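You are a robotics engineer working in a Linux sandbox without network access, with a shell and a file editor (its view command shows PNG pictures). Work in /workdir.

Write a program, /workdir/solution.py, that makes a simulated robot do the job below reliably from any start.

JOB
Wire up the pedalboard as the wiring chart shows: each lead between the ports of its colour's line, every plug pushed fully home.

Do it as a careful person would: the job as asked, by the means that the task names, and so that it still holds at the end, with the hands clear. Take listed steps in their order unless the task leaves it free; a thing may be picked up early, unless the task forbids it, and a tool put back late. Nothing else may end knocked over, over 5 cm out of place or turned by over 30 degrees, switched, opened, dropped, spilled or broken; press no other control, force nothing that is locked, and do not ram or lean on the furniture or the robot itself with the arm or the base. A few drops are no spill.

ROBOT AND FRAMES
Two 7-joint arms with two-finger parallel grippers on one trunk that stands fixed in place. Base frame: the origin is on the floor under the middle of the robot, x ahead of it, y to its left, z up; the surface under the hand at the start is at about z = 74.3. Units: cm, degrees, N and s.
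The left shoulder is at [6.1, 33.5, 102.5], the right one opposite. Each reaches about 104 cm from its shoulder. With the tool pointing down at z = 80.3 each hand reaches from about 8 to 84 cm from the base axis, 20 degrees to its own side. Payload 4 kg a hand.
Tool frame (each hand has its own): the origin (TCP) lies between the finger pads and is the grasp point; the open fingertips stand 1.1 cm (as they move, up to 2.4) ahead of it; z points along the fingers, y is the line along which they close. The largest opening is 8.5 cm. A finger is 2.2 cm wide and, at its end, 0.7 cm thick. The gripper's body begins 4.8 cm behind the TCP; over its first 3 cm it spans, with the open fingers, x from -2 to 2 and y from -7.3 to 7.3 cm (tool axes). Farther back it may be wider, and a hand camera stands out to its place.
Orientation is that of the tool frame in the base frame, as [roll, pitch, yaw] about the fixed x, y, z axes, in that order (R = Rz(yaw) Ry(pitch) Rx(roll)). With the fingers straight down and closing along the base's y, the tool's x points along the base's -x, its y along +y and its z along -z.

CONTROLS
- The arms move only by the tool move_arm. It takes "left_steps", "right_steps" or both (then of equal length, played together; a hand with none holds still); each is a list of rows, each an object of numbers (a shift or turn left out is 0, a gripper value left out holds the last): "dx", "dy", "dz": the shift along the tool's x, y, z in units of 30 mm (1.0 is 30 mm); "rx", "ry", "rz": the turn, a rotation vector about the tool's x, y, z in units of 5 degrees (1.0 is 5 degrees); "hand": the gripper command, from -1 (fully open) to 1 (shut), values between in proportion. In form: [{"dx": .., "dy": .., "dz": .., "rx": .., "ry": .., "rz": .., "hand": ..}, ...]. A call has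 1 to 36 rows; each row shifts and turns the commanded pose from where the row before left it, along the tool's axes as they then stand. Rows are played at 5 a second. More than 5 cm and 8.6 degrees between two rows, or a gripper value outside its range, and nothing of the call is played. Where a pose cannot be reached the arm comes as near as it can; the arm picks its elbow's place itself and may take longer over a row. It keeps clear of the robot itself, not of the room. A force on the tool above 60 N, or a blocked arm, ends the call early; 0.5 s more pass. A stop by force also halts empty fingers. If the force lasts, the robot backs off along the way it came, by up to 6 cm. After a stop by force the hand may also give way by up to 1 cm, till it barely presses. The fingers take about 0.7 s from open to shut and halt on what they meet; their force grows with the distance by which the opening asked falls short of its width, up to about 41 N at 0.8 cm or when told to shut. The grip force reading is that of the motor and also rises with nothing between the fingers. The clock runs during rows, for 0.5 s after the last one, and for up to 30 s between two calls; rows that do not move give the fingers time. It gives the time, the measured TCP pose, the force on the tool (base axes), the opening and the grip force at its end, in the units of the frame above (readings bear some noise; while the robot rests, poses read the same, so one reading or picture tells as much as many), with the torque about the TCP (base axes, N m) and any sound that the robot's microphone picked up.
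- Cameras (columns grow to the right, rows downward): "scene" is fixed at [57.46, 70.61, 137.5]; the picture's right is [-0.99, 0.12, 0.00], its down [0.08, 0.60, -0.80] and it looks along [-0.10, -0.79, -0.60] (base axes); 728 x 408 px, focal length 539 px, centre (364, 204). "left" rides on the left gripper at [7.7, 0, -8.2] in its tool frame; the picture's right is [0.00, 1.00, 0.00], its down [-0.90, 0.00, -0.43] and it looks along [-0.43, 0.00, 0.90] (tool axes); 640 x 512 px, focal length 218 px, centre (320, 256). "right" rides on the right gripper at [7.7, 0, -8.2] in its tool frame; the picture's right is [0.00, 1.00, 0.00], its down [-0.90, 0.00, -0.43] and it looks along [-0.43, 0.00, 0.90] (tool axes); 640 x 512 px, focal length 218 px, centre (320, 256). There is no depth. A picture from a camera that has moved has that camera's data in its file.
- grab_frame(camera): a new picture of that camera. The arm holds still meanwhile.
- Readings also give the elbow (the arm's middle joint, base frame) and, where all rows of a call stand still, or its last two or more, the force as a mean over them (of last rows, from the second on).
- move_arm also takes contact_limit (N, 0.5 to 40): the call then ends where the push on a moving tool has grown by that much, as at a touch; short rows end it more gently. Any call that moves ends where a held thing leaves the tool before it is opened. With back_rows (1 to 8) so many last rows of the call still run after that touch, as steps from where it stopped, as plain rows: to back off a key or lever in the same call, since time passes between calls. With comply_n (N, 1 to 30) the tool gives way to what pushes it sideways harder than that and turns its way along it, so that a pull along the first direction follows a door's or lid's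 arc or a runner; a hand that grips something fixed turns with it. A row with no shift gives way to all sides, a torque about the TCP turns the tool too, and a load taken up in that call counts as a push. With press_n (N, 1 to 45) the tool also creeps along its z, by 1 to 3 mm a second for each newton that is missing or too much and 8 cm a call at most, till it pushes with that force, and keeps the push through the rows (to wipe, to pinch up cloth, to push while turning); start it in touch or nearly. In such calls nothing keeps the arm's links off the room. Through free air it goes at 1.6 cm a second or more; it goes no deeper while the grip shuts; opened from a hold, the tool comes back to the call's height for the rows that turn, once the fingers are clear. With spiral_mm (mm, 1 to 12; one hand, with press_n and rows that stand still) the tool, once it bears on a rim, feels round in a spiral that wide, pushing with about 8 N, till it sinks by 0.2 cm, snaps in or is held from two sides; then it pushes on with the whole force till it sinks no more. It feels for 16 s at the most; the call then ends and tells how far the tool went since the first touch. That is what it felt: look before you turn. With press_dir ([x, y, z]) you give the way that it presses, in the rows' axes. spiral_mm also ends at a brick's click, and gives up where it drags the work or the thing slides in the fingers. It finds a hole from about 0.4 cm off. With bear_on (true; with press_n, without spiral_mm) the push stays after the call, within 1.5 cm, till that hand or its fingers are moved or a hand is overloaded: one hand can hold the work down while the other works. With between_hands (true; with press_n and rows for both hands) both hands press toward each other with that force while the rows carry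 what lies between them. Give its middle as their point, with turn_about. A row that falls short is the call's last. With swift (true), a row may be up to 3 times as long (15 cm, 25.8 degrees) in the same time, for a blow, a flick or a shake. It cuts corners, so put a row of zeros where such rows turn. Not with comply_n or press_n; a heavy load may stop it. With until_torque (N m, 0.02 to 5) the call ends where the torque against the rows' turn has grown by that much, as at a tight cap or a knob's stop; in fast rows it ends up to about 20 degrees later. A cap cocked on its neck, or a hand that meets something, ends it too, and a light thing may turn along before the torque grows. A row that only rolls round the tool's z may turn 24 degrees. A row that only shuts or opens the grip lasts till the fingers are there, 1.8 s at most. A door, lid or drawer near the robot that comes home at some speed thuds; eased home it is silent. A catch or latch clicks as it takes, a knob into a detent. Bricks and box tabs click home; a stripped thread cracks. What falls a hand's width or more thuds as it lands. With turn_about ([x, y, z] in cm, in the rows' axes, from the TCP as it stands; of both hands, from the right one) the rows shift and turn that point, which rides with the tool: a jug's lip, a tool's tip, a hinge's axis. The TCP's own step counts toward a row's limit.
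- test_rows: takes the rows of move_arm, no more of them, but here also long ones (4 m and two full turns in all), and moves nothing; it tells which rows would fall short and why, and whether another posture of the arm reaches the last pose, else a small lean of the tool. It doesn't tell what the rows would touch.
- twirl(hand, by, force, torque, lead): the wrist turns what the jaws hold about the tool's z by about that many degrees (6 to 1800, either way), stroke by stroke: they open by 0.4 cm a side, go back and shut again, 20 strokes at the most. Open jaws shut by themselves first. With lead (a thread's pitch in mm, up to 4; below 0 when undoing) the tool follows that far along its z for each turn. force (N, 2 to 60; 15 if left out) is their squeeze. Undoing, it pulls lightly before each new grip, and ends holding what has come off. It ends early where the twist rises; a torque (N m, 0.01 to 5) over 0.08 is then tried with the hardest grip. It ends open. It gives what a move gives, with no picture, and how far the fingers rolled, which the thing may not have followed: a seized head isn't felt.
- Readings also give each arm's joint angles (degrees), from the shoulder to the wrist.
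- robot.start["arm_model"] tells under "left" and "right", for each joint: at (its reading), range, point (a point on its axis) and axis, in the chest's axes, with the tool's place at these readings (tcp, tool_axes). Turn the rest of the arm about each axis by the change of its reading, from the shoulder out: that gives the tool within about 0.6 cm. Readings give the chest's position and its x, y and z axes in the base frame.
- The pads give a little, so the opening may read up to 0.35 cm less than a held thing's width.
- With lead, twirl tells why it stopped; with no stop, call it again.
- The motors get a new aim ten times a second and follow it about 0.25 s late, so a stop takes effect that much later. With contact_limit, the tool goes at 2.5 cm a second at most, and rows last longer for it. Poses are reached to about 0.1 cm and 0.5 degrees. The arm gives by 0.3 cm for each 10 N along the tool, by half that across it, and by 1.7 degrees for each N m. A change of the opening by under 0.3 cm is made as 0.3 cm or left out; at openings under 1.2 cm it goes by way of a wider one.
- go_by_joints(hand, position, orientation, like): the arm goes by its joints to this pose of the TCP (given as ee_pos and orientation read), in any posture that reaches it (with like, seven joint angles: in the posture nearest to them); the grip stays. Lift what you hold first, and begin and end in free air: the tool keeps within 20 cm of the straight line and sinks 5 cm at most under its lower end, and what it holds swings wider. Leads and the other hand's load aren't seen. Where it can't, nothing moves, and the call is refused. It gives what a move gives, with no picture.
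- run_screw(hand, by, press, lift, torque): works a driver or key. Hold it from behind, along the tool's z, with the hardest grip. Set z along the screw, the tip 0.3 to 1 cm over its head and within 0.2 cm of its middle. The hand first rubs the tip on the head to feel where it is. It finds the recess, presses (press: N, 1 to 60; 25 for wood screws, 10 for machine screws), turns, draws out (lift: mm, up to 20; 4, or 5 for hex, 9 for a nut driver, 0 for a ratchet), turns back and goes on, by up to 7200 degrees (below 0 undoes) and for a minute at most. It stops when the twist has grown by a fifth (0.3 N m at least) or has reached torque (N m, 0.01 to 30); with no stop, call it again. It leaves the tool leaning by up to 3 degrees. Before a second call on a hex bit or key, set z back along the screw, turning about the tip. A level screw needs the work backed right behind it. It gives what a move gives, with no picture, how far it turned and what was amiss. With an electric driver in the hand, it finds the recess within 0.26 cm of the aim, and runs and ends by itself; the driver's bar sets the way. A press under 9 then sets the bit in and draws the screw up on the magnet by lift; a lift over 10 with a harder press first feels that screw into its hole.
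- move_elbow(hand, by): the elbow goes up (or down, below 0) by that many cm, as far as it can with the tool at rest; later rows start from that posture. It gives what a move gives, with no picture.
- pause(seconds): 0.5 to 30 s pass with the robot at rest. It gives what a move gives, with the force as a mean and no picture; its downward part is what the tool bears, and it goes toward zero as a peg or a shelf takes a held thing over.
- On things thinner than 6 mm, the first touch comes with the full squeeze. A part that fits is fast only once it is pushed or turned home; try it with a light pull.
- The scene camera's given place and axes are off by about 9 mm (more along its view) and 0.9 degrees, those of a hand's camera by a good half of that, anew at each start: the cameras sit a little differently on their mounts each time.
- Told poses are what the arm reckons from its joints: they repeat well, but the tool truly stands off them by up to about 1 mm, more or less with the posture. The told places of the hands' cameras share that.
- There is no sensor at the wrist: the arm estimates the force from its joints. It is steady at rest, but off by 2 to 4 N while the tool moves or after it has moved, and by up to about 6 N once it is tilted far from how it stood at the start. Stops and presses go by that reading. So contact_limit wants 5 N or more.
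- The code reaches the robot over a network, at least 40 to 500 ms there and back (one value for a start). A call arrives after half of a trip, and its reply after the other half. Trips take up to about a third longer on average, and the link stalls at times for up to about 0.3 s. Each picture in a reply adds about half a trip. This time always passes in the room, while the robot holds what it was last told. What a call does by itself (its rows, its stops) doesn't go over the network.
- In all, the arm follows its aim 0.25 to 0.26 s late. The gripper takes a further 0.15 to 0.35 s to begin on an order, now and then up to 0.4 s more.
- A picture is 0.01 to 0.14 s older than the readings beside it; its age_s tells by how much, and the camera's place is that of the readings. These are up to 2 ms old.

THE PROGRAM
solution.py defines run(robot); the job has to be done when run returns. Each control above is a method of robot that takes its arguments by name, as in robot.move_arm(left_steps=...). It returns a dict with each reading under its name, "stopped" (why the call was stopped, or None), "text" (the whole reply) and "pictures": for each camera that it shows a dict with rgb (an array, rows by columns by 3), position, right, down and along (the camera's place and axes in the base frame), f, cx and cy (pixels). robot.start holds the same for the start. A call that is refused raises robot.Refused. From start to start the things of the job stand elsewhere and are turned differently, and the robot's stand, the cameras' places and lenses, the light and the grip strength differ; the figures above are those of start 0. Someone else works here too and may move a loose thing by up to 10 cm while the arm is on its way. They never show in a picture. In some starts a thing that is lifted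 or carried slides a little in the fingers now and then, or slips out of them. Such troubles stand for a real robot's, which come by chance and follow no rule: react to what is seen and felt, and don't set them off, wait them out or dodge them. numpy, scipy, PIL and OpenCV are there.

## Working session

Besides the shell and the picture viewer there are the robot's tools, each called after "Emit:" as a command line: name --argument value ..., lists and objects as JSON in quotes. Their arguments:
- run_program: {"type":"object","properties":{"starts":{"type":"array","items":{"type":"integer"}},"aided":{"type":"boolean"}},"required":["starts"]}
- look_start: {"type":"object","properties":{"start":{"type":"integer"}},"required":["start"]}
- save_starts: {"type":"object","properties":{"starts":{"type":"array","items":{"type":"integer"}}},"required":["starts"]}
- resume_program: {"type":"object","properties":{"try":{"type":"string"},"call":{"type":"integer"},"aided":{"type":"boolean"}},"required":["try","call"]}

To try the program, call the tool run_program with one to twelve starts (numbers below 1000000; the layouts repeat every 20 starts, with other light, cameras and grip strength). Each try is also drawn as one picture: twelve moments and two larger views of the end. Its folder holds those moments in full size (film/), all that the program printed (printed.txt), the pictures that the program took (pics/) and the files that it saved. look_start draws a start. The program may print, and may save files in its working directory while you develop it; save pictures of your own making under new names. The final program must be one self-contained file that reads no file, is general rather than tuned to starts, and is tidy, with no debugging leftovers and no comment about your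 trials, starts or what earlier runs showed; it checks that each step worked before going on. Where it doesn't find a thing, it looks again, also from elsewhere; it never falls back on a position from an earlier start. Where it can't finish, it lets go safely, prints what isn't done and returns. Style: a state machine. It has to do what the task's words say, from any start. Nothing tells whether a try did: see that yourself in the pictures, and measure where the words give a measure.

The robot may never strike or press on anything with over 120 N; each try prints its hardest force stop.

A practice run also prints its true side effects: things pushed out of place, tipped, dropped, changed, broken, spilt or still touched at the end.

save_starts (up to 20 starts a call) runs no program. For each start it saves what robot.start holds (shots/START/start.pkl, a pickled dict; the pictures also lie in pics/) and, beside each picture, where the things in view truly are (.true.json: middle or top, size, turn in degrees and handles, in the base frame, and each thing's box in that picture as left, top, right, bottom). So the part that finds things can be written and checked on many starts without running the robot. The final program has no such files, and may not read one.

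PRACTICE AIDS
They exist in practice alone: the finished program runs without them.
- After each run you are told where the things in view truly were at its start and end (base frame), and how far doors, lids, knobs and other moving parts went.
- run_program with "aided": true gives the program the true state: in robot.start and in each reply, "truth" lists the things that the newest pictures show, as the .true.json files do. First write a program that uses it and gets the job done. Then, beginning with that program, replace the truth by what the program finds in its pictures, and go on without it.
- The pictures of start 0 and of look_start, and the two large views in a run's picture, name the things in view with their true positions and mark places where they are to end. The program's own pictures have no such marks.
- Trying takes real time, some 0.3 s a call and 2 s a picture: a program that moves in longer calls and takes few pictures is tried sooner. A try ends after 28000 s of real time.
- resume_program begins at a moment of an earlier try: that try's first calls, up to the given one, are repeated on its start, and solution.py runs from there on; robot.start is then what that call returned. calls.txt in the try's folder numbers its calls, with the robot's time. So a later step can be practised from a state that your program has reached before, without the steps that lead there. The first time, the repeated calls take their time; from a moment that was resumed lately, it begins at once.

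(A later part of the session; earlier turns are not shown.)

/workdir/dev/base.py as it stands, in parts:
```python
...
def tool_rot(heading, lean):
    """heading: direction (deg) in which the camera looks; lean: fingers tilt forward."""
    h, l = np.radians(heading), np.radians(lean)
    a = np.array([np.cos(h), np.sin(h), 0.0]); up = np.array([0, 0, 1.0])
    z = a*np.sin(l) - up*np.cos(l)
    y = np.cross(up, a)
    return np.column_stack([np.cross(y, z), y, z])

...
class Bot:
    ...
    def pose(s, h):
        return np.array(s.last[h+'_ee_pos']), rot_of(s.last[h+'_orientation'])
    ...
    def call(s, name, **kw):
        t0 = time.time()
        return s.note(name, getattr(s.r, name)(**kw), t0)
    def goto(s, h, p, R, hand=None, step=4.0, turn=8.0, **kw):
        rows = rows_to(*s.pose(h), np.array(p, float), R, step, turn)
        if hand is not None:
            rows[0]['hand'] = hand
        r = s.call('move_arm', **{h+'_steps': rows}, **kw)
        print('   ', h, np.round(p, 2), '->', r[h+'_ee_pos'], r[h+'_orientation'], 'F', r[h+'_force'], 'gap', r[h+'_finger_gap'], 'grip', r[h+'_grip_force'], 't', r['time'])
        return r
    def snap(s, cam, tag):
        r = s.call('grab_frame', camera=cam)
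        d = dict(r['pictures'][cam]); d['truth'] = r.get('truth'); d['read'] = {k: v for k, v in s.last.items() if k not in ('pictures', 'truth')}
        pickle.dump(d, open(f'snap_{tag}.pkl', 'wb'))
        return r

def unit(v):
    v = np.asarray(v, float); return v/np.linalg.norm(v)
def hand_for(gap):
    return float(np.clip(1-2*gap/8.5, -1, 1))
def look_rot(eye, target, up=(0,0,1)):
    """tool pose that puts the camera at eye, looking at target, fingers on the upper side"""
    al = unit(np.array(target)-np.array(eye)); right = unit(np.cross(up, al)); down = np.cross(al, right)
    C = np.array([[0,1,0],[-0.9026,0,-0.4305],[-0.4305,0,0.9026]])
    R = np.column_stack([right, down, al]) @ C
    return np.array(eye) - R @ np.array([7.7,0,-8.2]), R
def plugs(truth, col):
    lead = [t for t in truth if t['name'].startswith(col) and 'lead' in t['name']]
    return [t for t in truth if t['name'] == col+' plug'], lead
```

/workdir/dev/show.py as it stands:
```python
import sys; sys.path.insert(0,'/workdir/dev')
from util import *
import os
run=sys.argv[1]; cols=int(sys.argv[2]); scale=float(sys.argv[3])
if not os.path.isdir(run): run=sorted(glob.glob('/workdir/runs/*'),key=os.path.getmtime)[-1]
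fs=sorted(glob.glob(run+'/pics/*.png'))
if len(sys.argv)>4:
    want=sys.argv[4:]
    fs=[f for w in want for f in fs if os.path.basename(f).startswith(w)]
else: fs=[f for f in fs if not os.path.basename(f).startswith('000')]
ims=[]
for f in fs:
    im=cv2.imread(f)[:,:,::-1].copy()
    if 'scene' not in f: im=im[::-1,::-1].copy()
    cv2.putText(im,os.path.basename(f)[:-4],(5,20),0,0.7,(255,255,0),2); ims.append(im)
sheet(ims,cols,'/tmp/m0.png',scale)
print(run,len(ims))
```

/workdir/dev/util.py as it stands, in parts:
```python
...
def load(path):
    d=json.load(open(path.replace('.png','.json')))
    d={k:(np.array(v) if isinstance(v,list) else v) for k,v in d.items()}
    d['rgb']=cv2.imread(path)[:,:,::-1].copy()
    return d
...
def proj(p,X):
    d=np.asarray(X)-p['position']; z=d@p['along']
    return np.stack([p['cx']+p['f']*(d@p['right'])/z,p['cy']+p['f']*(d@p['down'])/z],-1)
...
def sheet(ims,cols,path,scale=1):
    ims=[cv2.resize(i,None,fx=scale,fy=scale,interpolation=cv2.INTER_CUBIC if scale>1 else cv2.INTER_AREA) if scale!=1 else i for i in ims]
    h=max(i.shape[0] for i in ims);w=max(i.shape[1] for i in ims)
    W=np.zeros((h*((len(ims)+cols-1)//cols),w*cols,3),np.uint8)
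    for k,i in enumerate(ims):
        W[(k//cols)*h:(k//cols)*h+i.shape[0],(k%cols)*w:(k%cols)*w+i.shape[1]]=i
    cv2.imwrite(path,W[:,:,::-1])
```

View /tmp/m0.png

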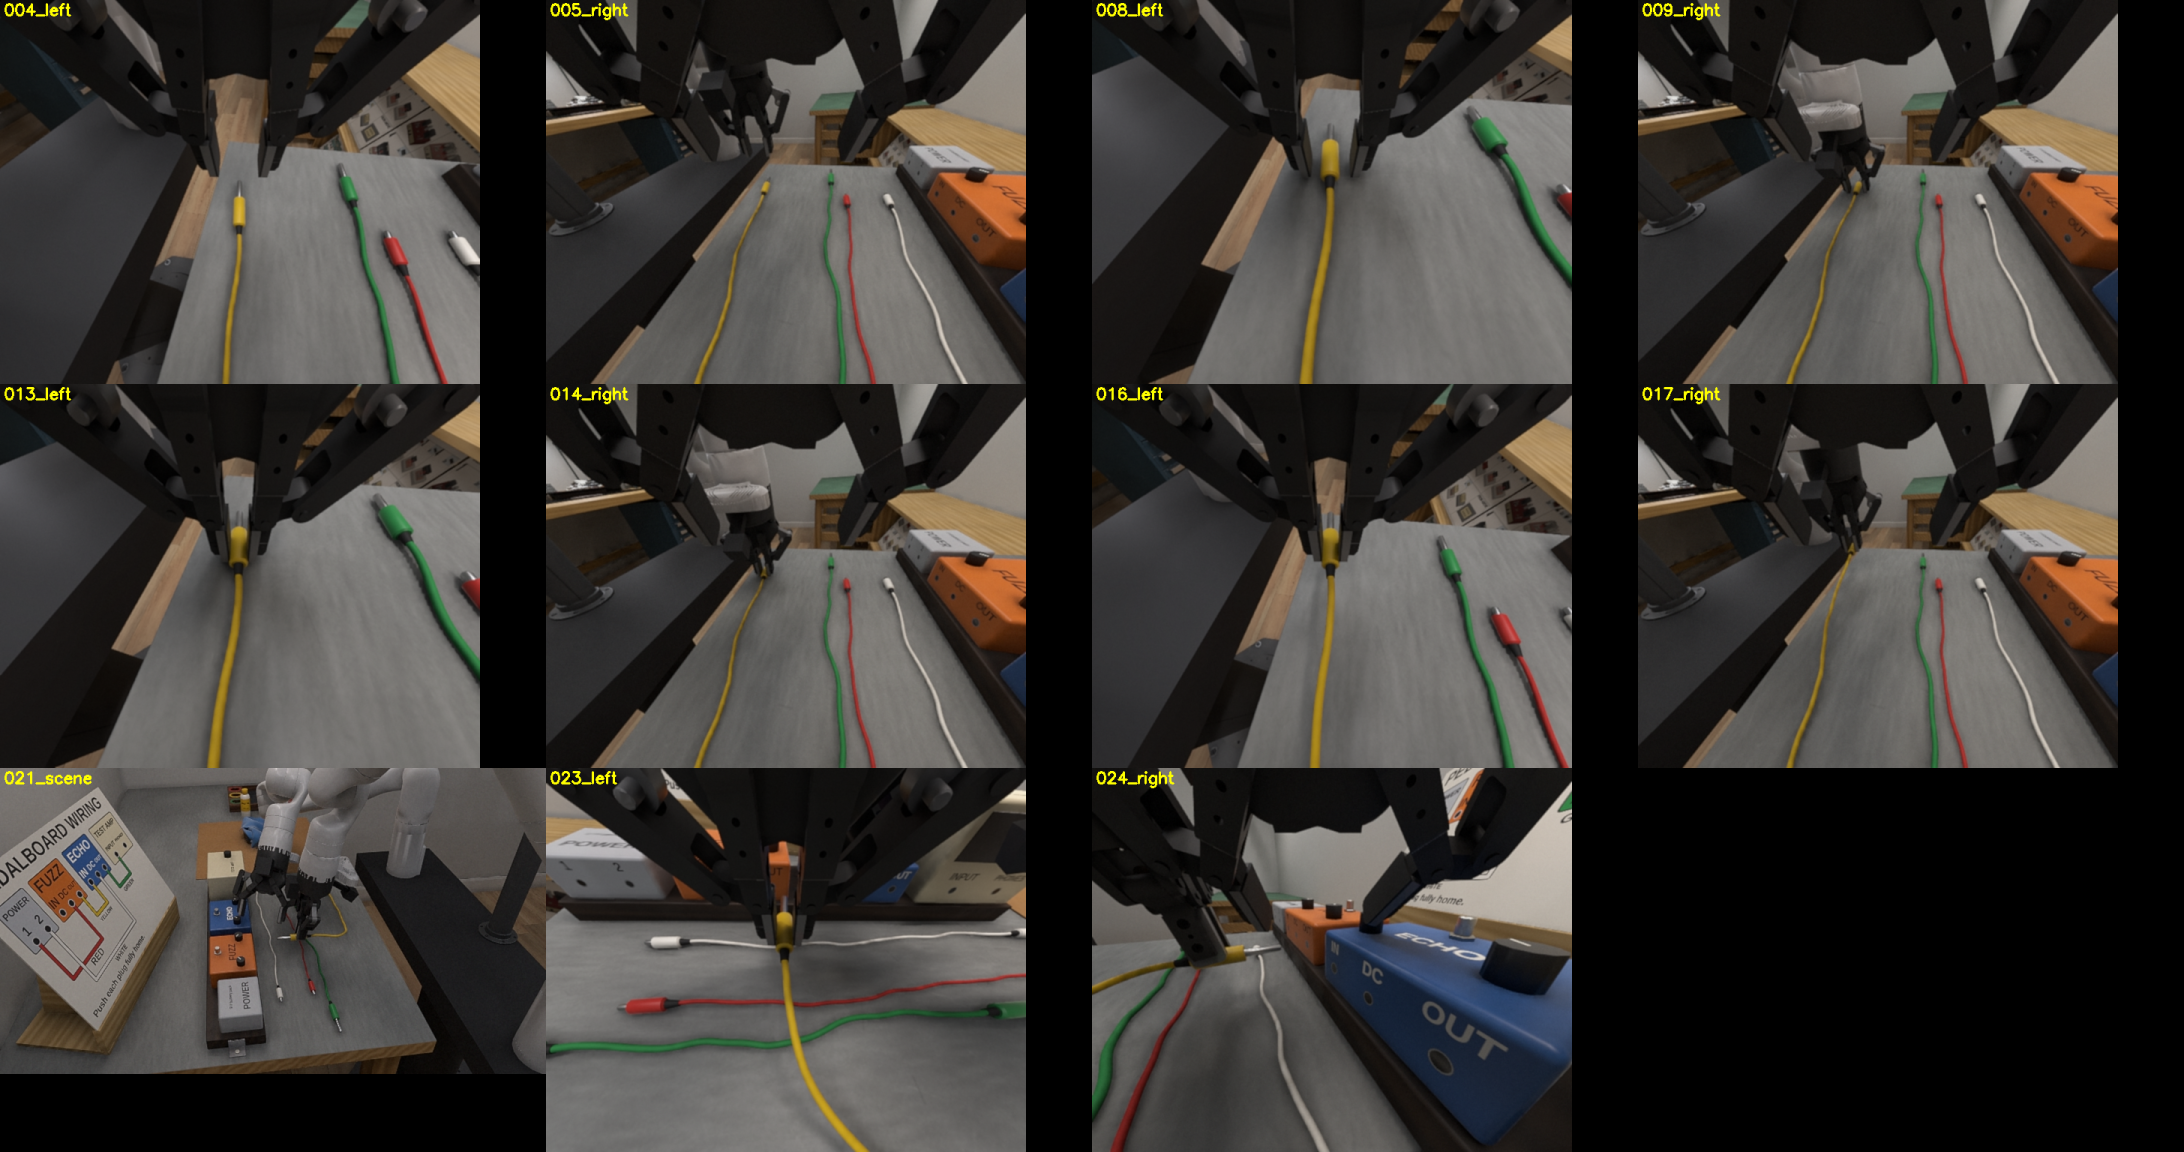

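```bash
cd /workdir && cat > dev/e2.py <<'EOF'

def brief(r, h):
    t = r['text']
    print('   >', r[h+'_ee_pos'], r[h+'_orientation'], 'F', r[h+'_force'], 'T', r[h+'_wrist_torque'], 'gap', r[h+'_finger_gap'], 't', r['time'], {k: v for k, v in r.items() if not k.startswith(('left', 'right', 'chest')) and k not in ('text', 'truth', 'pictures', 'time', 'stopped')})
def run(robot):
    b = Bot(robot)
    ps, lead = plugs(robot.start['truth'], 'yellow')
    c = np.array(ps[0]['centre']); a = unit((c-np.array(lead[0]['corners'][0]))*[1,1,0])
    hd = np.degrees(np.arctan2(a[1], a[0])); lean = 10
    R = tool_rot(hd, lean)
    g = c - a*(3.7-1.1-1.2); g[2] = 74.65
    D = 2.1
    tcp = g - R[:,2]*D
    b.goto('right', *look_rot([46,-30,88],[52,2,72]))
    b.goto('left', tcp+[0,0,4], R, hand=hand_for(3.0))
    b.goto('left', tcp, R, step=1)
    r = b.call('move_arm', left_steps=[dict(hand=1.0)]); brief(r,'left')
    b.goto('left', tcp+[0,0,6], R, step=2)
    port = np.array([54.68, 2.05, 77.95]); R2 = tool_rot(0, lean)
    t2 = port - np.array([5.1,0,0]) - R2[:,2]*D
    b.goto('left', t2+[-4,0,3], R2, step=2, turn=6); b.snap('scene','e3')
    b.goto('left', t2+[-1,0,0], R2, step=1); b.snap('left','e'); r=b.snap('right','e2'); print(plugs(r['truth'],'yellow')[0])
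    for x in [0, 0.5, 1.5, 2.5, 3.0, 3.5]:
        r = b.goto('left', t2+[x,0,0], R2, step=0.2, contact_limit=15); brief(r,'left')
        r=b.snap('right','e2'); print(plugs(r['truth'],'yellow')[0])
    b.snap('left','e')
    d = R2.T @ np.array([1,0,0])
    r = b.call('move_arm', left_steps=[{}]*8, press_n=30, press_dir=[float(x) for x in d]); brief(r,'left'); print(r['text'][-600:])
    r=b.snap('right','e2'); print(plugs(r['truth'],'yellow')[0])
    r = b.call('move_arm', left_steps=[dict(hand=hand_for(2.4))]); brief(r,'left')
    p,_ = b.pose('left')
    b.goto('left', p+[-2,0,10], R2); b.snap('left','e');r=b.snap('right','e2'); print(plugs(r['truth'],'yellow')); b.snap('scene','e3')
EOF
cat dev/base.py dev/e2.py > solution.py
cat > dev/pr.sh <<'EOF'
#!/bin/bash
d=$(ls -dt /workdir/runs/* | head -1); grep -v '^##.*stopped None' $d/printed.txt | cut -c1-${1:-260}
EOF
chmod +x dev/pr.sh
```

```text
(no output)
```

Emit:
run_program --starts '[0]' --aided true

```text
start 0: the program ran to its end; ended at 34 s after 30 calls; force stops 0; side effects: none; picture: runs/004_start0/film.png
truly, at the start (base frame, cm): yellow patch lead middle [29.4, -5.0, 74.3]; yellow plug middle [26.8, 15.2, 74.6], turned 15.0 degrees; yellow plug middle [32.4, -25.2, 74.6], turned 28.0 degrees; green patch lead middle [40.8, 0.1, 74.3]; green plug middle [40.4, 20.5, 74.6], turned 12.0 degrees; green plug middle [41.5, -20.3, 74.6], turned 8.0 degrees; red power lead middle [44.0, -10.3, 74.3]; red plug middle [43.3, 12.1, 74.6], turned 74.0 degrees; red plug middle [45.0, -32.7, 74.6], turned 13.0 degrees; white power lead middle [50.7, -9.3, 74.3]; white plug middle [50.3, 13.1, 74.6], turned 15.0 degrees; white plug middle [51.4, -31.6, 74.6], turned 9.0 degrees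; blue duster middle [48.3, -63.1, 76.4], its own corners [[52.3, -61.2, 74.4], [45.9, -53.4, 74.4], [54.6, -62.8, 76.7], [44.5, -74.9, 74.4]], 22% lying open
truly, at the end (base frame, cm): yellow patch lead middle [36.5, -7.6, 74.5]; yellow plug middle [50.6, 4.8, 75.0], turned -39.0 degrees; yellow plug middle [32.6, -26.6, 74.6], turned 17.0 degrees; green patch lead middle [40.9, 0.1, 74.3]; green plug middle [40.4, 20.5, 74.6], turned 12.0 degrees; green plug middle [41.5, -20.3, 74.6], turned 9.0 degrees; red power lead middle [44.0, -10.3, 74.3]; red plug middle [43.3, 12.1, 74.6], turned 86.0 degrees; white power lead middle [50.7, -9.3, 74.3]; white plug middle [50.3, 13.1, 74.6], turned -5.0 degrees; white plug middle [51.4, -31.6, 74.6], turned 12.0 degrees; wiring chart middle [86.3, 0.7, 91.1], turned -104.0 degrees; blue duster middle [48.3, -63.1, 76.4], its own corners [[52.3, -61.2, 74.4], [45.9, -53.4, 74.4], [54.6, -62.8, 76.7], [44.5, -74.9, 74.4]], 22% lying open
9, 179.7] F [-1.0, 0.3, -1.0] gap 0.0 grip 32.7 t 26.8
   > [52.72, 2.09, 79.97] [-179.7, 9.9, 179.7] F [-1.0, 0.3, -1.0] T [-0.07, -0.07, -0.02] gap 0.0 t 26.8 {}
## grab_frame real 0.4 pics ['right'] stopped None
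[{'name': 'yellow plug', 'centre': [50.6, 4.8, 75.0], 'size': [1.3, 1.4, 7.4], 'yaw': -39.0, 'tilt': 89, 'foot_top_z': [74.3, 75.7]}, {'name': 'yellow plug', 'centre': [32.6, -26.6, 74.6], 'size': [1.3, 1.4, 7.4], 'yaw': 17.0, 'tilt': 90, 'foot_top_z': [74.0, 75.3]}]
## grab_frame real 0.5 pics ['left'] stopped None
## move_arm real 0.8 pics [] stopped None
   > [53.42, 1.97, 80.04] [179.6, 7.8, 179.2] F [-31.2, 6.2, 8.8] T [0.06, 0.52, 0.09] gap 0.0 t 29.4 {}
ngles: [18.8, 50.0, -29.8, 85.8, 37.9, 48.4, 117.2]
left_elbow: [36.5, 23.3, 129.79]
right_ee_pos: [48.11, -20.34, 88.62]
right_orientation: [176.7, 34.4, -111.5]
right_force: [-2.4, 0.1, 0.8]
right_mean force: [-2.39, 0.17, 0.83]
right_wrist_torque: [-0.12, -0.23, -0.21]
right_finger_gap: 8.52
right_grip_force: 0.1
right_joint angles: [-37.4, 104.8, -130.9, 115.9, 86.4, 98.3, 175.1]
right_elbow: [37.48, -58.99, 92.2]
left joints allow a turn about the tool's z of: [70.0, -360.0]
chest position: [-0.09, 0.01, 102.49]
chest axes: [[1.0, 0.0, 0.0009], [0.0, 1.0, -0.0001], [-0.0009, 0.0001, 1.0]]
## grab_frame real 0.4 pics ['right'] stopped None
[{'name': 'yellow plug', 'centre': [50.6, 4.8, 75.0], 'size': [1.3, 1.4, 7.4], 'yaw': -39.0, 'tilt': 89, 'foot_top_z': [74.3, 75.7]}, {'name': 'yellow plug', 'centre': [32.6, -26.6, 74.6], 'size': [1.3, 1.4, 7.4], 'yaw': 17.0, 'tilt': 90, 'foot_top_z': [74.0, 75.3]}]
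## move_arm real 0.6 pics [] stopped None
   > [53.41, 1.94, 80.0] [179.6, 7.5, 179.3] F [-0.5, -1.8, -0.8] T [0.21, 0.16, 0.08] gap 2.4 t 31.9 {}
## move_arm real 0.5 pics [] stopped None
    left [51.41  1.94 90.  ] -> [52.84, 2.1, 90.01] [-179.6, 12.7, -179.6] F [2.5, -2.1, 0.1] gap 2.4 grip 0.0 t 33.3
## grab_frame real 0.6 pics ['left'] stopped None
## grab_frame real 0.4 pics ['right'] stopped None
([{'name': 'yellow plug', 'centre': [50.6, 4.8, 75.0], 'size': [1.3, 1.4, 7.4], 'yaw': -39.0, 'tilt': 89, 'foot_top_z': [74.3, 75.7]}, {'name': 'yellow plug', 'centre': [32.6, -26.6, 74.6], 'size': [1.3, 1.4, 7.4], 'yaw': 17.0, 'tilt': 90, 'foot_top_z': [74.0, 75.3]}], [{'name': 'yellow patch lead', 'centre': [36.5, -7.6, 74.5], 'corners': [[32.3, -22.9, 74.6], [32.3, -22.9, 74.6], [47.2, 3.4, 75.0], [47.2, 3.4, 75.0]], 'top_z': 75.1}])
## grab_frame real 0.3 pics ['scene'] stopped None
```

```bash
cd /workdir; python3 dev/show.py last 5 0.6; dev/pr.sh | head -42
```

```text
/workdir/runs/004_start0 14
    right [ 48.05 -19.06  86.34] -> [48.19, -20.32, 88.55] [176.5, 34.7, -111.5] F [-2.6, 0.3, 0.8] gap 8.52 grip 0.0 t 3.1
    left [27.04 13.45 80.72] -> [27.07, 13.48, 80.69] [-180.0, 10.2, -82.2] F [0.9, -0.3, -1.7] gap 2.96 grip 0.1 t 6.3
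    left [27.04 13.45 76.72] -> [27.04, 13.45, 76.73] [179.8, 9.7, -81.9] F [1.3, -1.5, -3.1] gap 2.96 grip 0.1 t 7.7
   > [27.02, 13.47, 76.71] [179.8, 9.7, -81.8] F [0.9, -1.0, -3.4] T [0.28, 0.08, 0.01] gap 1.36 t 9.1 {}
    left [27.04 13.45 82.72] -> [26.98, 13.43, 82.78] [180.0, 10.1, -82.3] F [1.3, -1.0, -2.2] gap 1.36 grip 41.0 t 10.6
    left [45.22  2.05 83.02] -> [45.29, 2.01, 82.98] [179.9, 10.4, 179.8] F [-0.4, -1.4, -1.8] gap 1.36 grip 40.9 t 14.8
    left [48.22  2.05 80.02] -> [48.2, 2.1, 79.99] [179.8, 9.9, 179.9] F [-0.8, 0.5, -1.2] gap 1.36 grip 40.9 t 16.6
[{'name': 'yellow plug', 'centre': [50.0, 2.1, 77.9], 'size': [1.3, 1.4, 7.4], 'yaw': 158.0, 'tilt': 90, 'foot_top_z': [77.3, 78.6]}, {'name': 'yellow plug', 'centre': [32.8, -26.7, 74.6], 'size': [1.3, 1.4, 7.4], 'yaw': 9.0, 'tilt': 90, 'foot_top_z': [74.0, 7
    left [49.22  2.05 80.02] -> [49.15, 1.99, 80.05] [179.8, 9.8, -179.6] F [0.3, 0.7, -1.4] gap 1.36 grip 40.7 t 18.9
   > [49.15, 1.99, 80.05] [179.8, 9.8, -179.6] F [0.3, 0.7, -1.4] T [-0.24, 0.0, 0.13] gap 1.36 t 18.9 {}
[{'name': 'yellow plug', 'centre': [50.9, 2.0, 78.0], 'size': [1.3, 1.4, 7.4], 'yaw': 143.0, 'tilt': 90, 'foot_top_z': [77.3, 78.7]}, {'name': 'yellow plug', 'centre': [32.7, -26.6, 74.6], 'size': [1.3, 1.4, 7.4], 'yaw': 6.0, 'tilt': 90, 'foot_top_z': [74.0, 7
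    left [49.72  2.05 80.02] -> [49.35, 2.05, 79.96] [-179.6, 9.6, 179.8] F [-6.6, 1.4, 0.4] gap 1.28 grip 41.1 t 20.3
   > [49.35, 2.05, 79.96] [-179.6, 9.6, 179.8] F [-6.6, 1.4, 0.4] T [-0.09, 0.04, 0.05] gap 1.28 t 20.3 {}
[{'name': 'yellow plug', 'centre': [51.1, 2.0, 77.6], 'size': [1.3, 1.4, 7.4], 'yaw': 171.0, 'tilt': 94, 'foot_top_z': [76.7, 78.5]}, {'name': 'yellow plug', 'centre': [32.7, -26.6, 74.6], 'size': [1.3, 1.4, 7.4], 'yaw': 6.0, 'tilt': 90, 'foot_top_z': [74.0, 7
## move_arm real 1.1 pics [] stopped stopped in row 6 (left hand): the held thing left the tool; the commanded pose is now the measured one
    left [50.72  2.05 80.02] -> [50.82, 2.08, 80.11] [-179.7, 10.3, -179.8] F [0.3, 0.3, -1.5] gap 0.0 grip 33.3 t 22.1
   > [50.82, 2.08, 80.11] [-179.7, 10.3, -179.8] F [0.3, 0.3, -1.5] T [-0.15, 0.02, 0.01] gap 0.0 t 22.1 {'stopped in row 6 (left hand)': 'the held thing left the tool; the commanded pose is now the measured one'}
[{'name': 'yellow plug', 'centre': [50.6, 4.8, 75.0], 'size': [1.3, 1.4, 7.4], 'yaw': -39.0, 'tilt': 89, 'foot_top_z': [74.3, 75.7]}, {'name': 'yellow plug', 'centre': [32.6, -26.6, 74.6], 'size': [1.3, 1.4, 7.4], 'yaw': 17.0, 'tilt': 90, 'foot_top_z': [74.0, 
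    left [51.72  2.05 80.02] -> [51.68, 2.06, 79.96] [-179.8, 9.9, -179.8] F [1.4, -0.1, -0.5] gap 0.0 grip 33.4 t 23.9
   > [51.68, 2.06, 79.96] [-179.8, 9.9, -179.8] F [1.4, -0.1, -0.5] T [-0.12, 0.1, -0.01] gap 0.0 t 23.9 {}
[{'name': 'yellow plug', 'centre': [50.6, 4.8, 75.0], 'size': [1.3, 1.4, 7.4], 'yaw': -39.0, 'tilt': 89, 'foot_top_z': [74.3, 75.7]}, {'name': 'yellow plug', 'centre': [32.6, -26.6, 74.6], 'size': [1.3, 1.4, 7.4], 'yaw': 17.0, 'tilt': 90, 'foot_top_z': [74.0, 
    left [52.22  2.05 80.02] -> [52.24, 2.06, 80.08] [179.7, 10.0, -179.9] F [-0.7, -1.0, -1.3] gap 0.0 grip 33.2 t 25.3
   > [52.24, 2.06, 80.08] [179.7, 10.0, -179.9] F [-0.7, -1.0, -1.3] T [0.13, -0.15, 0.08] gap 0.0 t 25.3 {}
[{'name': 'yellow plug', 'centre': [50.6, 4.8, 75.0], 'size': [1.3, 1.4, 7.4], 'yaw': -39.0, 'tilt': 89, 'foot_top_z': [74.3, 75.7]}, {'name': 'yellow plug', 'centre': [32.6, -26.6, 74.6], 'size': [1.3, 1.4, 7.4], 'yaw': 17.0, 'tilt': 90, 'foot_top_z': [74.0, 
    left [52.72  2.05 80.02] -> [52.72, 2.09, 79.97] [-179.7, 9.9, 179.7] F [-1.0, 0.3, -1.0] gap 0.0 grip 32.7 t 26.8
   > [52.72, 2.09, 79.97] [-179.7, 9.9, 179.7] F [-1.0, 0.3, -1.0] T [-0.07, -0.07, -0.02] gap 0.0 t 26.8 {}
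[{'name': 'yellow plug', 'centre': [50.6, 4.8, 75.0], 'size': [1.3, 1.4, 7.4], 'yaw': -39.0, 'tilt': 89, 'foot_top_z': [74.3, 75.7]}, {'name': 'yellow plug', 'centre': [32.6, -26.6, 74.6], 'size': [1.3, 1.4, 7.4], 'yaw': 17.0, 'tilt': 90, 'foot_top_z': [74.0, 
   > [53.42, 1.97, 80.04] [179.6, 7.8, 179.2] F [-31.2, 6.2, 8.8] T [0.06, 0.52, 0.09] gap 0.0 t 29.4 {}
ngles: [18.8, 50.0, -29.8, 85.8, 37.9, 48.4, 117.2]
left_elbow: [36.5, 23.3, 129.79]
right_ee_pos: [48.11, -20.34, 88.62]
right_orientation: [176.7, 34.4, -111.5]
right_force: [-2.4, 0.1, 0.8]
right_mean force: [-2.39, 0.17, 0.83]
right_wrist_torque: [-0.12, -0.23, -0.21]
right_finger_gap: 8.52
right_grip_force: 0.1
right_joint angles: [-37.4, 104.8, -130.9, 115.9, 86.4, 98.3, 175.1]
right_elbow: [37.48, -58.99, 92.2]
left joints allow a turn about the tool's z of: [70.0, -360.0]
chest position: [-0.09, 0.01, 102.49]
chest axes: [[1.0, 0.0, 0.0009], [0.0, 1.0, -0.0001], [-0.0009, 0.0001, 1.0]]
```

View /tmp/m0.png

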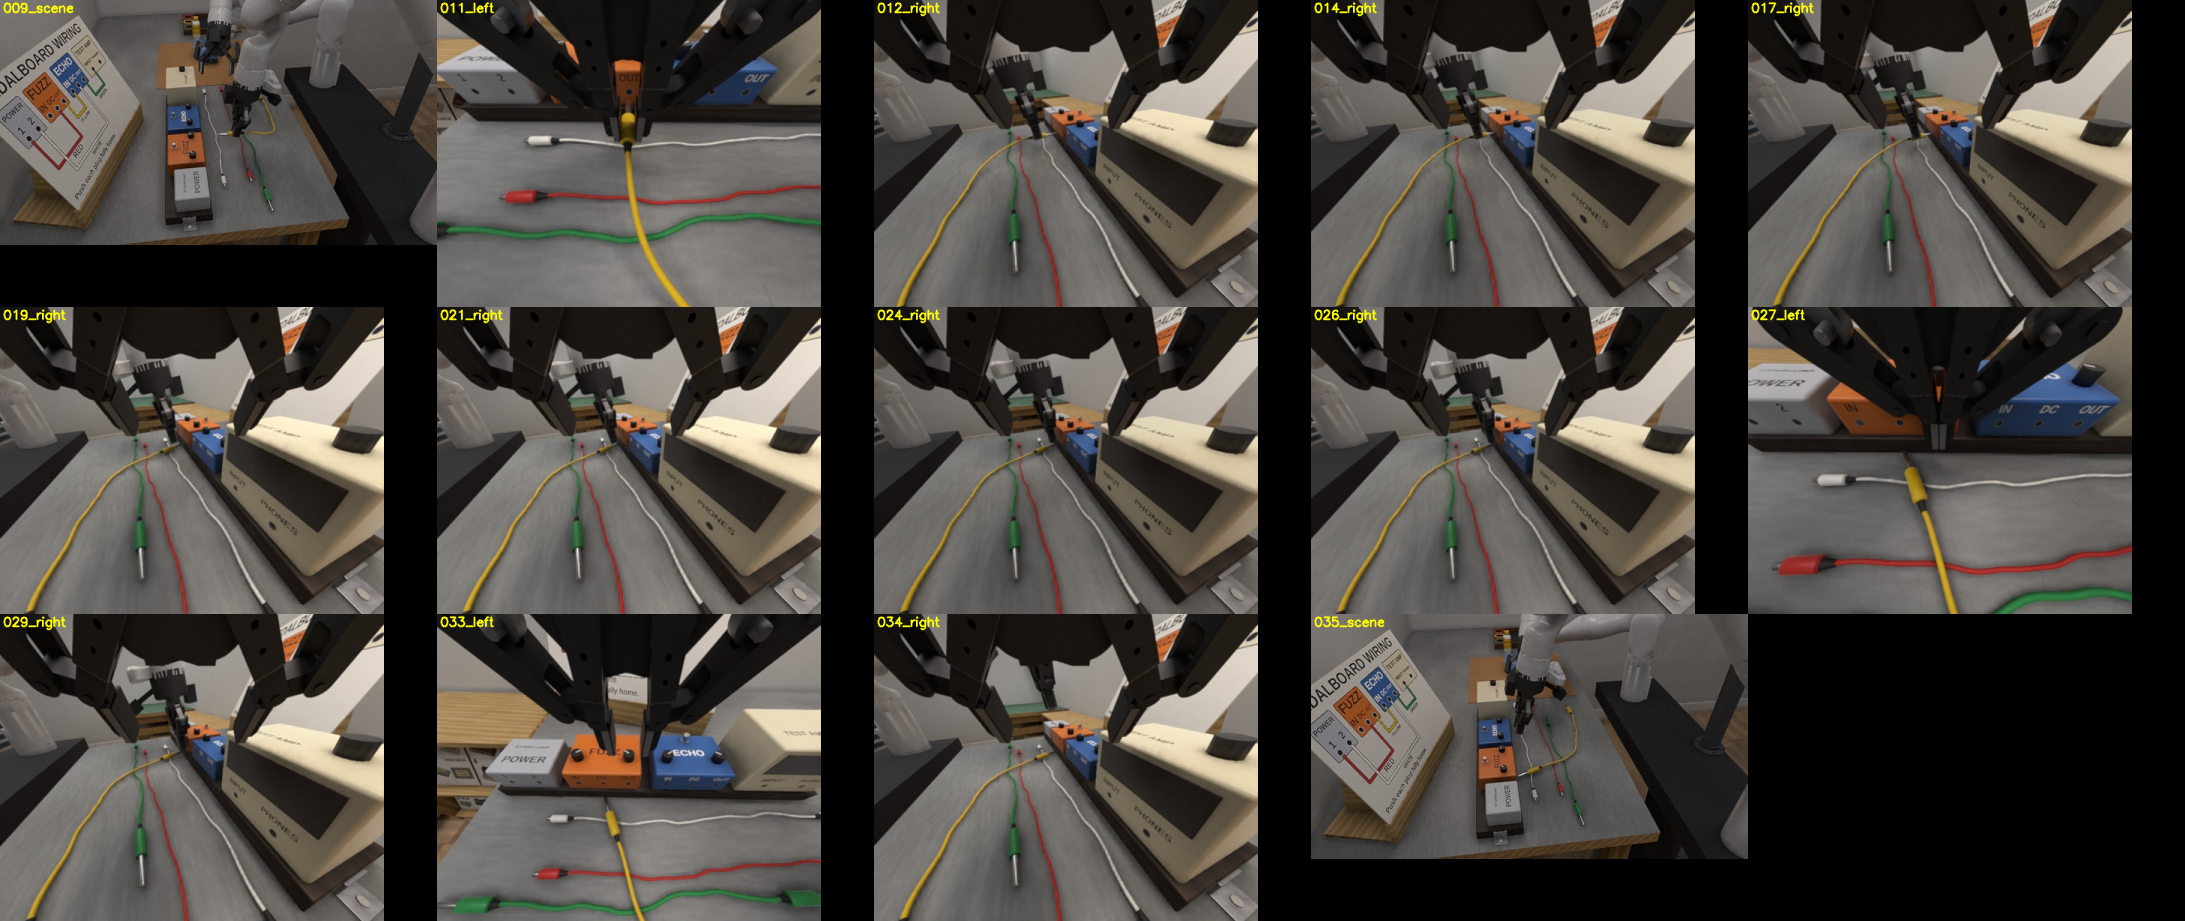

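```bash
cd /workdir && cat >> dev/base.py <<'EOF'
def brief(r, h):
    print('   >', r[h+'_ee_pos'], r[h+'_orientation'], 'F', r[h+'_force'], 'gap', r[h+'_finger_gap'], 't', r['time'], {k: v for k, v in r.items() if not k.startswith(('left', 'right', 'chest', 'stopped')) and k not in ('text', 'truth', 'pictures', 'time')})
def tp(b, cam, col, near):
    r = b.call('grab_frame', camera=cam)
    ps = plugs(r['truth'], col)[0]
    if not ps: print('      no plug'); return
    t = min(ps, key=lambda t: np.linalg.norm(np.array(t['centre'])-near))
    print('      plug', t['centre'], 'tilt', t['tilt'], t['foot_top_z']); return t
def pick(b, h, col, k, lean=0, back=0.5, grip=1.0, lift=0.05):
    ps, lead = plugs(b.r.start['truth'], col)
    c = np.array(ps[k]['centre']); a = unit((c-np.array(lead[0]['corners'][k]))*[1,1,0])
    hd = np.degrees(np.arctan2(a[1], a[0])); R = tool_rot(hd, lean)
    big = col in ('yellow', 'green')
    front = 0.7 if big else 1.2
    g = c + a*(front-back); g[2] = 74.65
    tcp = g - R[:,2]*1.8
    b.goto(h, tcp+[0,0,4], R, hand=hand_for(2.4))
    b.goto(h, tcp+[0,0,0.5], R, step=1)
    b.goto(h, tcp-[0,0,0.6], R, step=0.1, contact_limit=5)
    p,_ = b.pose(h); p[:2] = tcp[:2]
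    b.call('move_arm', **{h+'_steps':[dict(dz=-lift/3)]})
    r = b.call('move_arm', **{h+'_steps':[dict(hand=grip)]}); brief(r,h)
    D = (r[h+'_ee_pos'][2]-74.65+(0 if big else 0.07))
    b.goto(h, tcp+[0,0,6], R, step=2)
    return D
EOF
cat > dev/e2.py <<'EOF'

def run(robot):
    b = Bot(robot)
    b.goto('right', [47,-22,92], tool_rot(70, 20))
    D = pick(b, 'left', 'yellow', 0, back=2.0); print('D', D)
    port = np.array([54.68, 2.05, 77.95]); R2 = tool_rot(0, 0)
    t2 = port - np.array([5.0,0,0]) - R2[:,2]*D
    b.goto('left', t2+[-4,0,3], R2, step=2, turn=6)
    b.goto('left', t2+[-1,0,0], R2, step=1); b.snap('left','e'); tp(b,'right','yellow',port)
    d = [float(x) for x in R2.T @ np.array([1,0,0])]
    r = b.goto('left', t2+[1,0,0], R2, step=0.1, contact_limit=5); tp(b,'right','yellow',port); b.snap('left','e')
    r = b.call('move_arm', left_steps=[{}]*4, press_n=15, press_dir=d, spiral_mm=4); brief(r,'left'); print(r['text'][:300])
    tp(b,'right','yellow',port); b.snap('left','e')
    for f in [20, 25, 30]:
        r = b.call('move_arm', left_steps=[{}]*8, press_n=f, press_dir=d); brief(r,'left')
        tp(b,'right','yellow',port)
    b.snap('left','e')
    r = b.call('move_arm', left_steps=[dict(hand=hand_for(2.4))]); brief(r,'left')
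    p,_ = b.pose('left')
    b.goto('left', p+[-2,0,10], R2); b.snap('left','e'); tp(b,'right','yellow',port)
EOF
cat dev/base.py dev/e2.py > solution.py
```

```text
(no output)
```

Emit:
run_program --starts '[0]' --aided true

```text
start 0: the program ran to its end; ended at 41 s after 28 calls; force stops 0; side effects: none; picture: runs/005_start0/film.png
truly, at the start (base frame, cm): yellow patch lead middle [29.4, -5.0, 74.3]; yellow plug middle [26.8, 15.2, 74.6], turned 15.0 degrees; yellow plug middle [32.4, -25.2, 74.6], turned 28.0 degrees; green patch lead middle [40.8, 0.1, 74.3]; green plug middle [40.4, 20.5, 74.6], turned 12.0 degrees; green plug middle [41.5, -20.3, 74.6], turned 8.0 degrees; red power lead middle [44.0, -10.3, 74.3]; red plug middle [43.3, 12.1, 74.6], turned 74.0 degrees; red plug middle [45.0, -32.7, 74.6], turned 13.0 degrees; white power lead middle [50.7, -9.3, 74.3]; white plug middle [50.3, 13.1, 74.6], turned 15.0 degrees; white plug middle [51.4, -31.6, 74.6], turned 9.0 degrees; blue duster middle [48.3, -63.1, 76.4], its own corners [[52.3, -61.2, 74.4], [45.9, -53.4, 74.4], [54.6, -62.8, 76.7], [44.5, -74.9, 74.4]], 22% lying open
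truly, at the end (base frame, cm): yellow patch lead middle [39.2, -7.9, 75.6]; yellow plug middle [54.1, 2.0, 78.5], turned -140.0 degrees; yellow plug middle [32.3, -26.4, 74.6], turned -10.0 degrees; green patch lead middle [40.8, 0.1, 74.3]; green plug middle [40.4, 20.5, 74.6], turned 12.0 degrees; green plug middle [41.5, -20.3, 74.6], turned 8.0 degrees; red power lead middle [44.0, -10.3, 74.3]; red plug middle [43.3, 12.1, 74.6], turned 74.0 degrees; red plug middle [45.0, -32.7, 74.6], turned 13.0 degrees; white power lead middle [50.7, -9.3, 74.3]; white plug middle [50.3, 13.1, 74.6], turned 15.0 degrees; white plug middle [51.4, -31.6, 74.6], turned 9.0 degrees; wiring chart middle [86.3, 0.7, 91.1], turned -104.0 degrees
right'] stopped None
      plug [50.1, 2.0, 78.0] tilt 90 [77.3, 78.7]
## move_arm real 1.7 pics [] stopped stopped in row 14 (left hand): the force on the tool changed by as much as was asked; the commanded pose now lies on the row's line, as far along as the tool got
    left [50.68  2.05 79.73] -> [49.78, 1.97, 79.75] [179.9, 0.1, 179.9] F [-0.4, -0.5, -1.6] gap 1.36 grip 40.5 t 22.8
## grab_frame real 0.5 pics ['right'] stopped None
      plug [51.1, 2.0, 78.0] tilt 90 [77.3, 78.7]
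## grab_frame real 0.3 pics ['left'] stopped None
## move_arm real 3.4 pics [] stopped stopped in row 4 (left hand): it sank and bears again, or is held from two sides; the commanded pose is now the measured one
   > [51.67, 1.99, 80.36] [179.7, -0.8, -179.7] F [-0.4, -0.4, -2.6] gap 1.36 t 29.5 {'the left tool went since the first touch': [1.9, 0.01, 0.56]}
time: 29.5
left_ee_pos: [51.67, 1.99, 80.36]
left_orientation: [179.7, -0.8, -179.7]
left_force: [-0.4, -0.4, -2.6]
left_mean force: [-6.67, 0.2, -0.88]
left_wrist_torque: [0.04, 0.14, 0.04]
left_finger_gap: 1.36
left_grip_force: 41.0
left_joint angles: [16.9, 52.4, -32.2, 80.0, 29.8, 57.1, 124.0]
l
## grab_frame real 0.5 pics ['right'] stopped None
      plug [53.0, 2.0, 78.6] tilt 89 [77.8, 79.3]
## grab_frame real 0.4 pics ['left'] stopped None
## move_arm real 1.2 pics [] stopped None
   > [52.84, 1.95, 80.29] [179.3, -1.8, -179.8] F [-18.0, 3.2, 3.8] gap 1.36 t 32.1 {'heard': 'snap'}
## grab_frame real 0.5 pics ['right'] stopped None
      plug [54.1, 2.0, 78.5] tilt 89 [77.8, 79.2]
## move_arm real 1.1 pics [] stopped None
   > [52.88, 1.97, 80.2] [179.1, -2.5, -179.9] F [-24.9, 4.7, 6.5] gap 1.36 t 34.6 {}
## grab_frame real 0.5 pics ['right'] stopped None
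      plug [54.1, 2.0, 78.5] tilt 90 [77.8, 79.2]
## move_arm real 1.2 pics [] stopped None
   > [53.07, 1.95, 80.17] [179.0, -3.1, -179.9] F [-29.1, 5.4, 6.0] gap 1.36 t 37.1 {}
## grab_frame real 0.4 pics ['right'] stopped None
      plug [54.1, 2.0, 78.5] tilt 91 [77.8, 79.2]
## grab_frame real 0.4 pics ['left'] stopped None
## move_arm real 0.8 pics [] stopped None
   > [53.07, 1.95, 80.19] [178.9, -3.3, -179.8] F [-0.7, -2.2, -0.2] gap 2.4 t 39.5 {}
## move_arm real 0.3 pics [] stopped None
    left [51.07  1.95 90.19] -> [52.36, 2.16, 90.22] [-179.3, 2.4, -179.8] F [0.3, -1.6, -3.0] gap 2.36 grip 0.0 t 40.7
## grab_frame real 0.5 pics ['left'] stopped None
## grab_frame real 0.4 pics ['right'] stopped None
      plug [54.1, 2.0, 78.5] tilt 90 [77.8, 79.2]
```

```bash
cd /workdir; dev/pr.sh | head -22; cat > dev/crop.py <<'EOF'
import sys; sys.path.insert(0,'/workdir/dev')
from util import *
import os
run=sys.argv[1]; cols=int(sys.argv[2]); scale=float(sys.argv[3]); x0,y0,x1,y1=map(int,sys.argv[4].split(','))
if not os.path.isdir(run): run=sorted(glob.glob('/workdir/runs/*'),key=os.path.getmtime)[-1]
fs=[f for f in sorted(glob.glob(run+'/pics/*.png')) if not os.path.basename(f).startswith('000') and any(w in os.path.basename(f) for w in sys.argv[5:])]
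ims=[]
for f in fs:
    im=cv2.imread(f)[y0:y1,x0:x1,::-1][::-1,::-1].copy()
    im=cv2.resize(im,None,fx=scale,fy=scale,interpolation=cv2.INTER_CUBIC)
    im=(255*(im/255.)**0.7).astype(np.uint8)
    cv2.putText(im,os.path.basename(f)[:-4],(5,20),0,0.6,(255,255,0),2); ims.append(im)
sheet(ims,cols,'/tmp/m0.png')
EOF
python3 dev/crop.py last 5 2.5 260,220,380,420 left
```

```text
    right [ 47 -22  92] -> [47.06, -21.97, 91.97] [-180.0, 20.4, -109.9] F [-0.8, 0.2, 0.6] gap 8.52 grip 0.0 t 2.7
    left [26.98 13.91 80.45] -> [27.01, 13.94, 80.45] [-179.9, -0.1, -82.2] F [-0.6, 0.1, -2.0] gap 2.45 grip 0.1 t 5.9
    left [26.98 13.91 76.95] -> [26.94, 13.9, 76.92] [180.0, 0.1, -82.2] F [1.9, 1.0, 0.2] gap 2.45 grip 0.0 t 7.4
## move_arm real 0.5 pics [] stopped stopped in row 8 (left hand): the force on the tool changed by as much as was asked; the commanded pose now lies on the row's line, as far along as the tool got
    left [26.98 13.91 75.85] -> [26.96, 13.88, 76.39] [-180.0, 0.0, -81.9] F [0.3, -0.9, -0.1] gap 2.45 grip 0.0 t 9.7
   > [26.96, 13.88, 76.43] [-180.0, 0.0, -81.9] F [-0.4, -1.1, -0.3] gap 1.36 t 11.9 {}
    left [26.98 13.91 82.45] -> [27.0, 13.93, 82.5] [-179.9, 0.0, -81.9] F [1.8, -1.4, -0.5] gap 1.36 grip 40.8 t 13.3
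D 1.7800000000000011
    left [45.68  2.05 82.73] -> [45.69, 2.06, 82.53] [179.9, -0.4, 179.9] F [-0.1, -1.3, -2.2] gap 1.36 grip 40.7 t 17.4
    left [48.68  2.05 79.73] -> [48.71, 2.01, 79.76] [179.9, 0.1, 179.9] F [2.4, -0.7, -2.1] gap 1.36 grip 41.2 t 19.0
      plug [50.1, 2.0, 78.0] tilt 90 [77.3, 78.7]
## move_arm real 1.7 pics [] stopped stopped in row 14 (left hand): the force on the tool changed by as much as was asked; the commanded pose now lies on the row's line, as far along as the tool got
    left [50.68  2.05 79.73] -> [49.78, 1.97, 79.75] [179.9, 0.1, 179.9] F [-0.4, -0.5, -1.6] gap 1.36 grip 40.5 t 22.8
      plug [51.1, 2.0, 78.0] tilt 90 [77.3, 78.7]
## move_arm real 3.4 pics [] stopped stopped in row 4 (left hand): it sank and bears again, or is held from two sides; the commanded pose is now the measured one
   > [51.67, 1.99, 80.36] [179.7, -0.8, -179.7] F [-0.4, -0.4, -2.6] gap 1.36 t 29.5 {'the left tool went since the first touch': [1.9, 0.01, 0.56]}
time: 29.5
left_ee_pos: [51.67, 1.99, 80.36]
left_orientation: [179.7, -0.8, -179.7]
left_force: [-0.4, -0.4, -2.6]
left_mean force: [-6.67, 0.2, -0.88]
left_wrist_torque: [0.04, 0.14, 0.04]
```

View /tmp/m0.png

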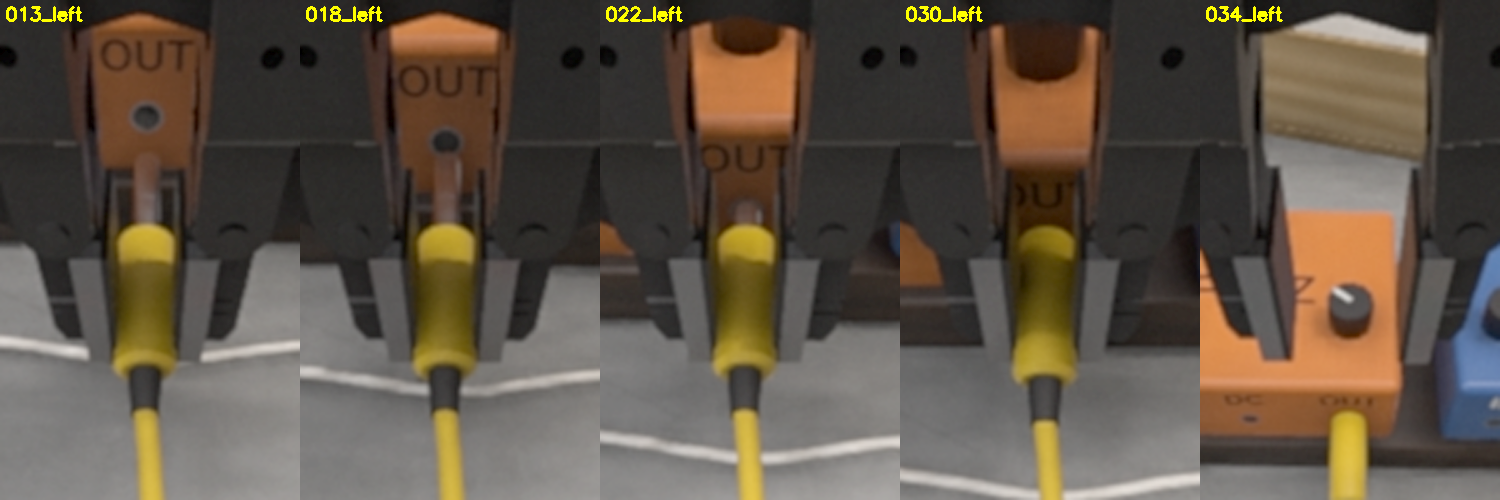

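```bash
cd /workdir; cat > /tmp/a.py <<'EOF'
import sys; sys.path.insert(0,'dev')
from util import *
P={k:pickle.load(open(f'runs/002_start0/snap_{k}.pkl','rb')) for k in 'abcdef'}
S=pickle.load(open('shots/0/start.pkl','rb'))['pictures']
def ortho(p,o,u,v,nu,nv,s):
    U,V=np.meshgrid(np.arange(nu)/s,np.arange(nv)/s)
    X=np.array(o)+U[...,None]*np.array(u)+V[...,None]*np.array(v)
    q=proj(p,X).astype(np.float32)
    im=cv2.remap(p['rgb'],q[...,0],q[...,1],cv2.INTER_CUBIC)
    im=(255*(im/255.)**0.7).astype(np.uint8)
    for k in range(0,nu,5*s): im[:,k]=im[:,k]//2+np.array([0,127,0],np.uint8)
    for k in range(0,nv,5*s): im[k]=im[k]//2+np.array([0,127,0],np.uint8)
    return im
s=24
ims=[ortho(P['a'],[54.6,30,90],[0,-1,0],[0,0,-1],65*s,17*s,s),ortho(S['left'],[70,30,81],[0,-1,0],[-1,0,0],65*s,17*s,s),ortho(S['right'],[70,30,85.5],[0,-1,0],[-1,0,0],65*s,17*s,s)]
sheet(ims,1,'/tmp/m0.png')
EOF
python3 /tmp/a.py
```

```text
(no output)
```

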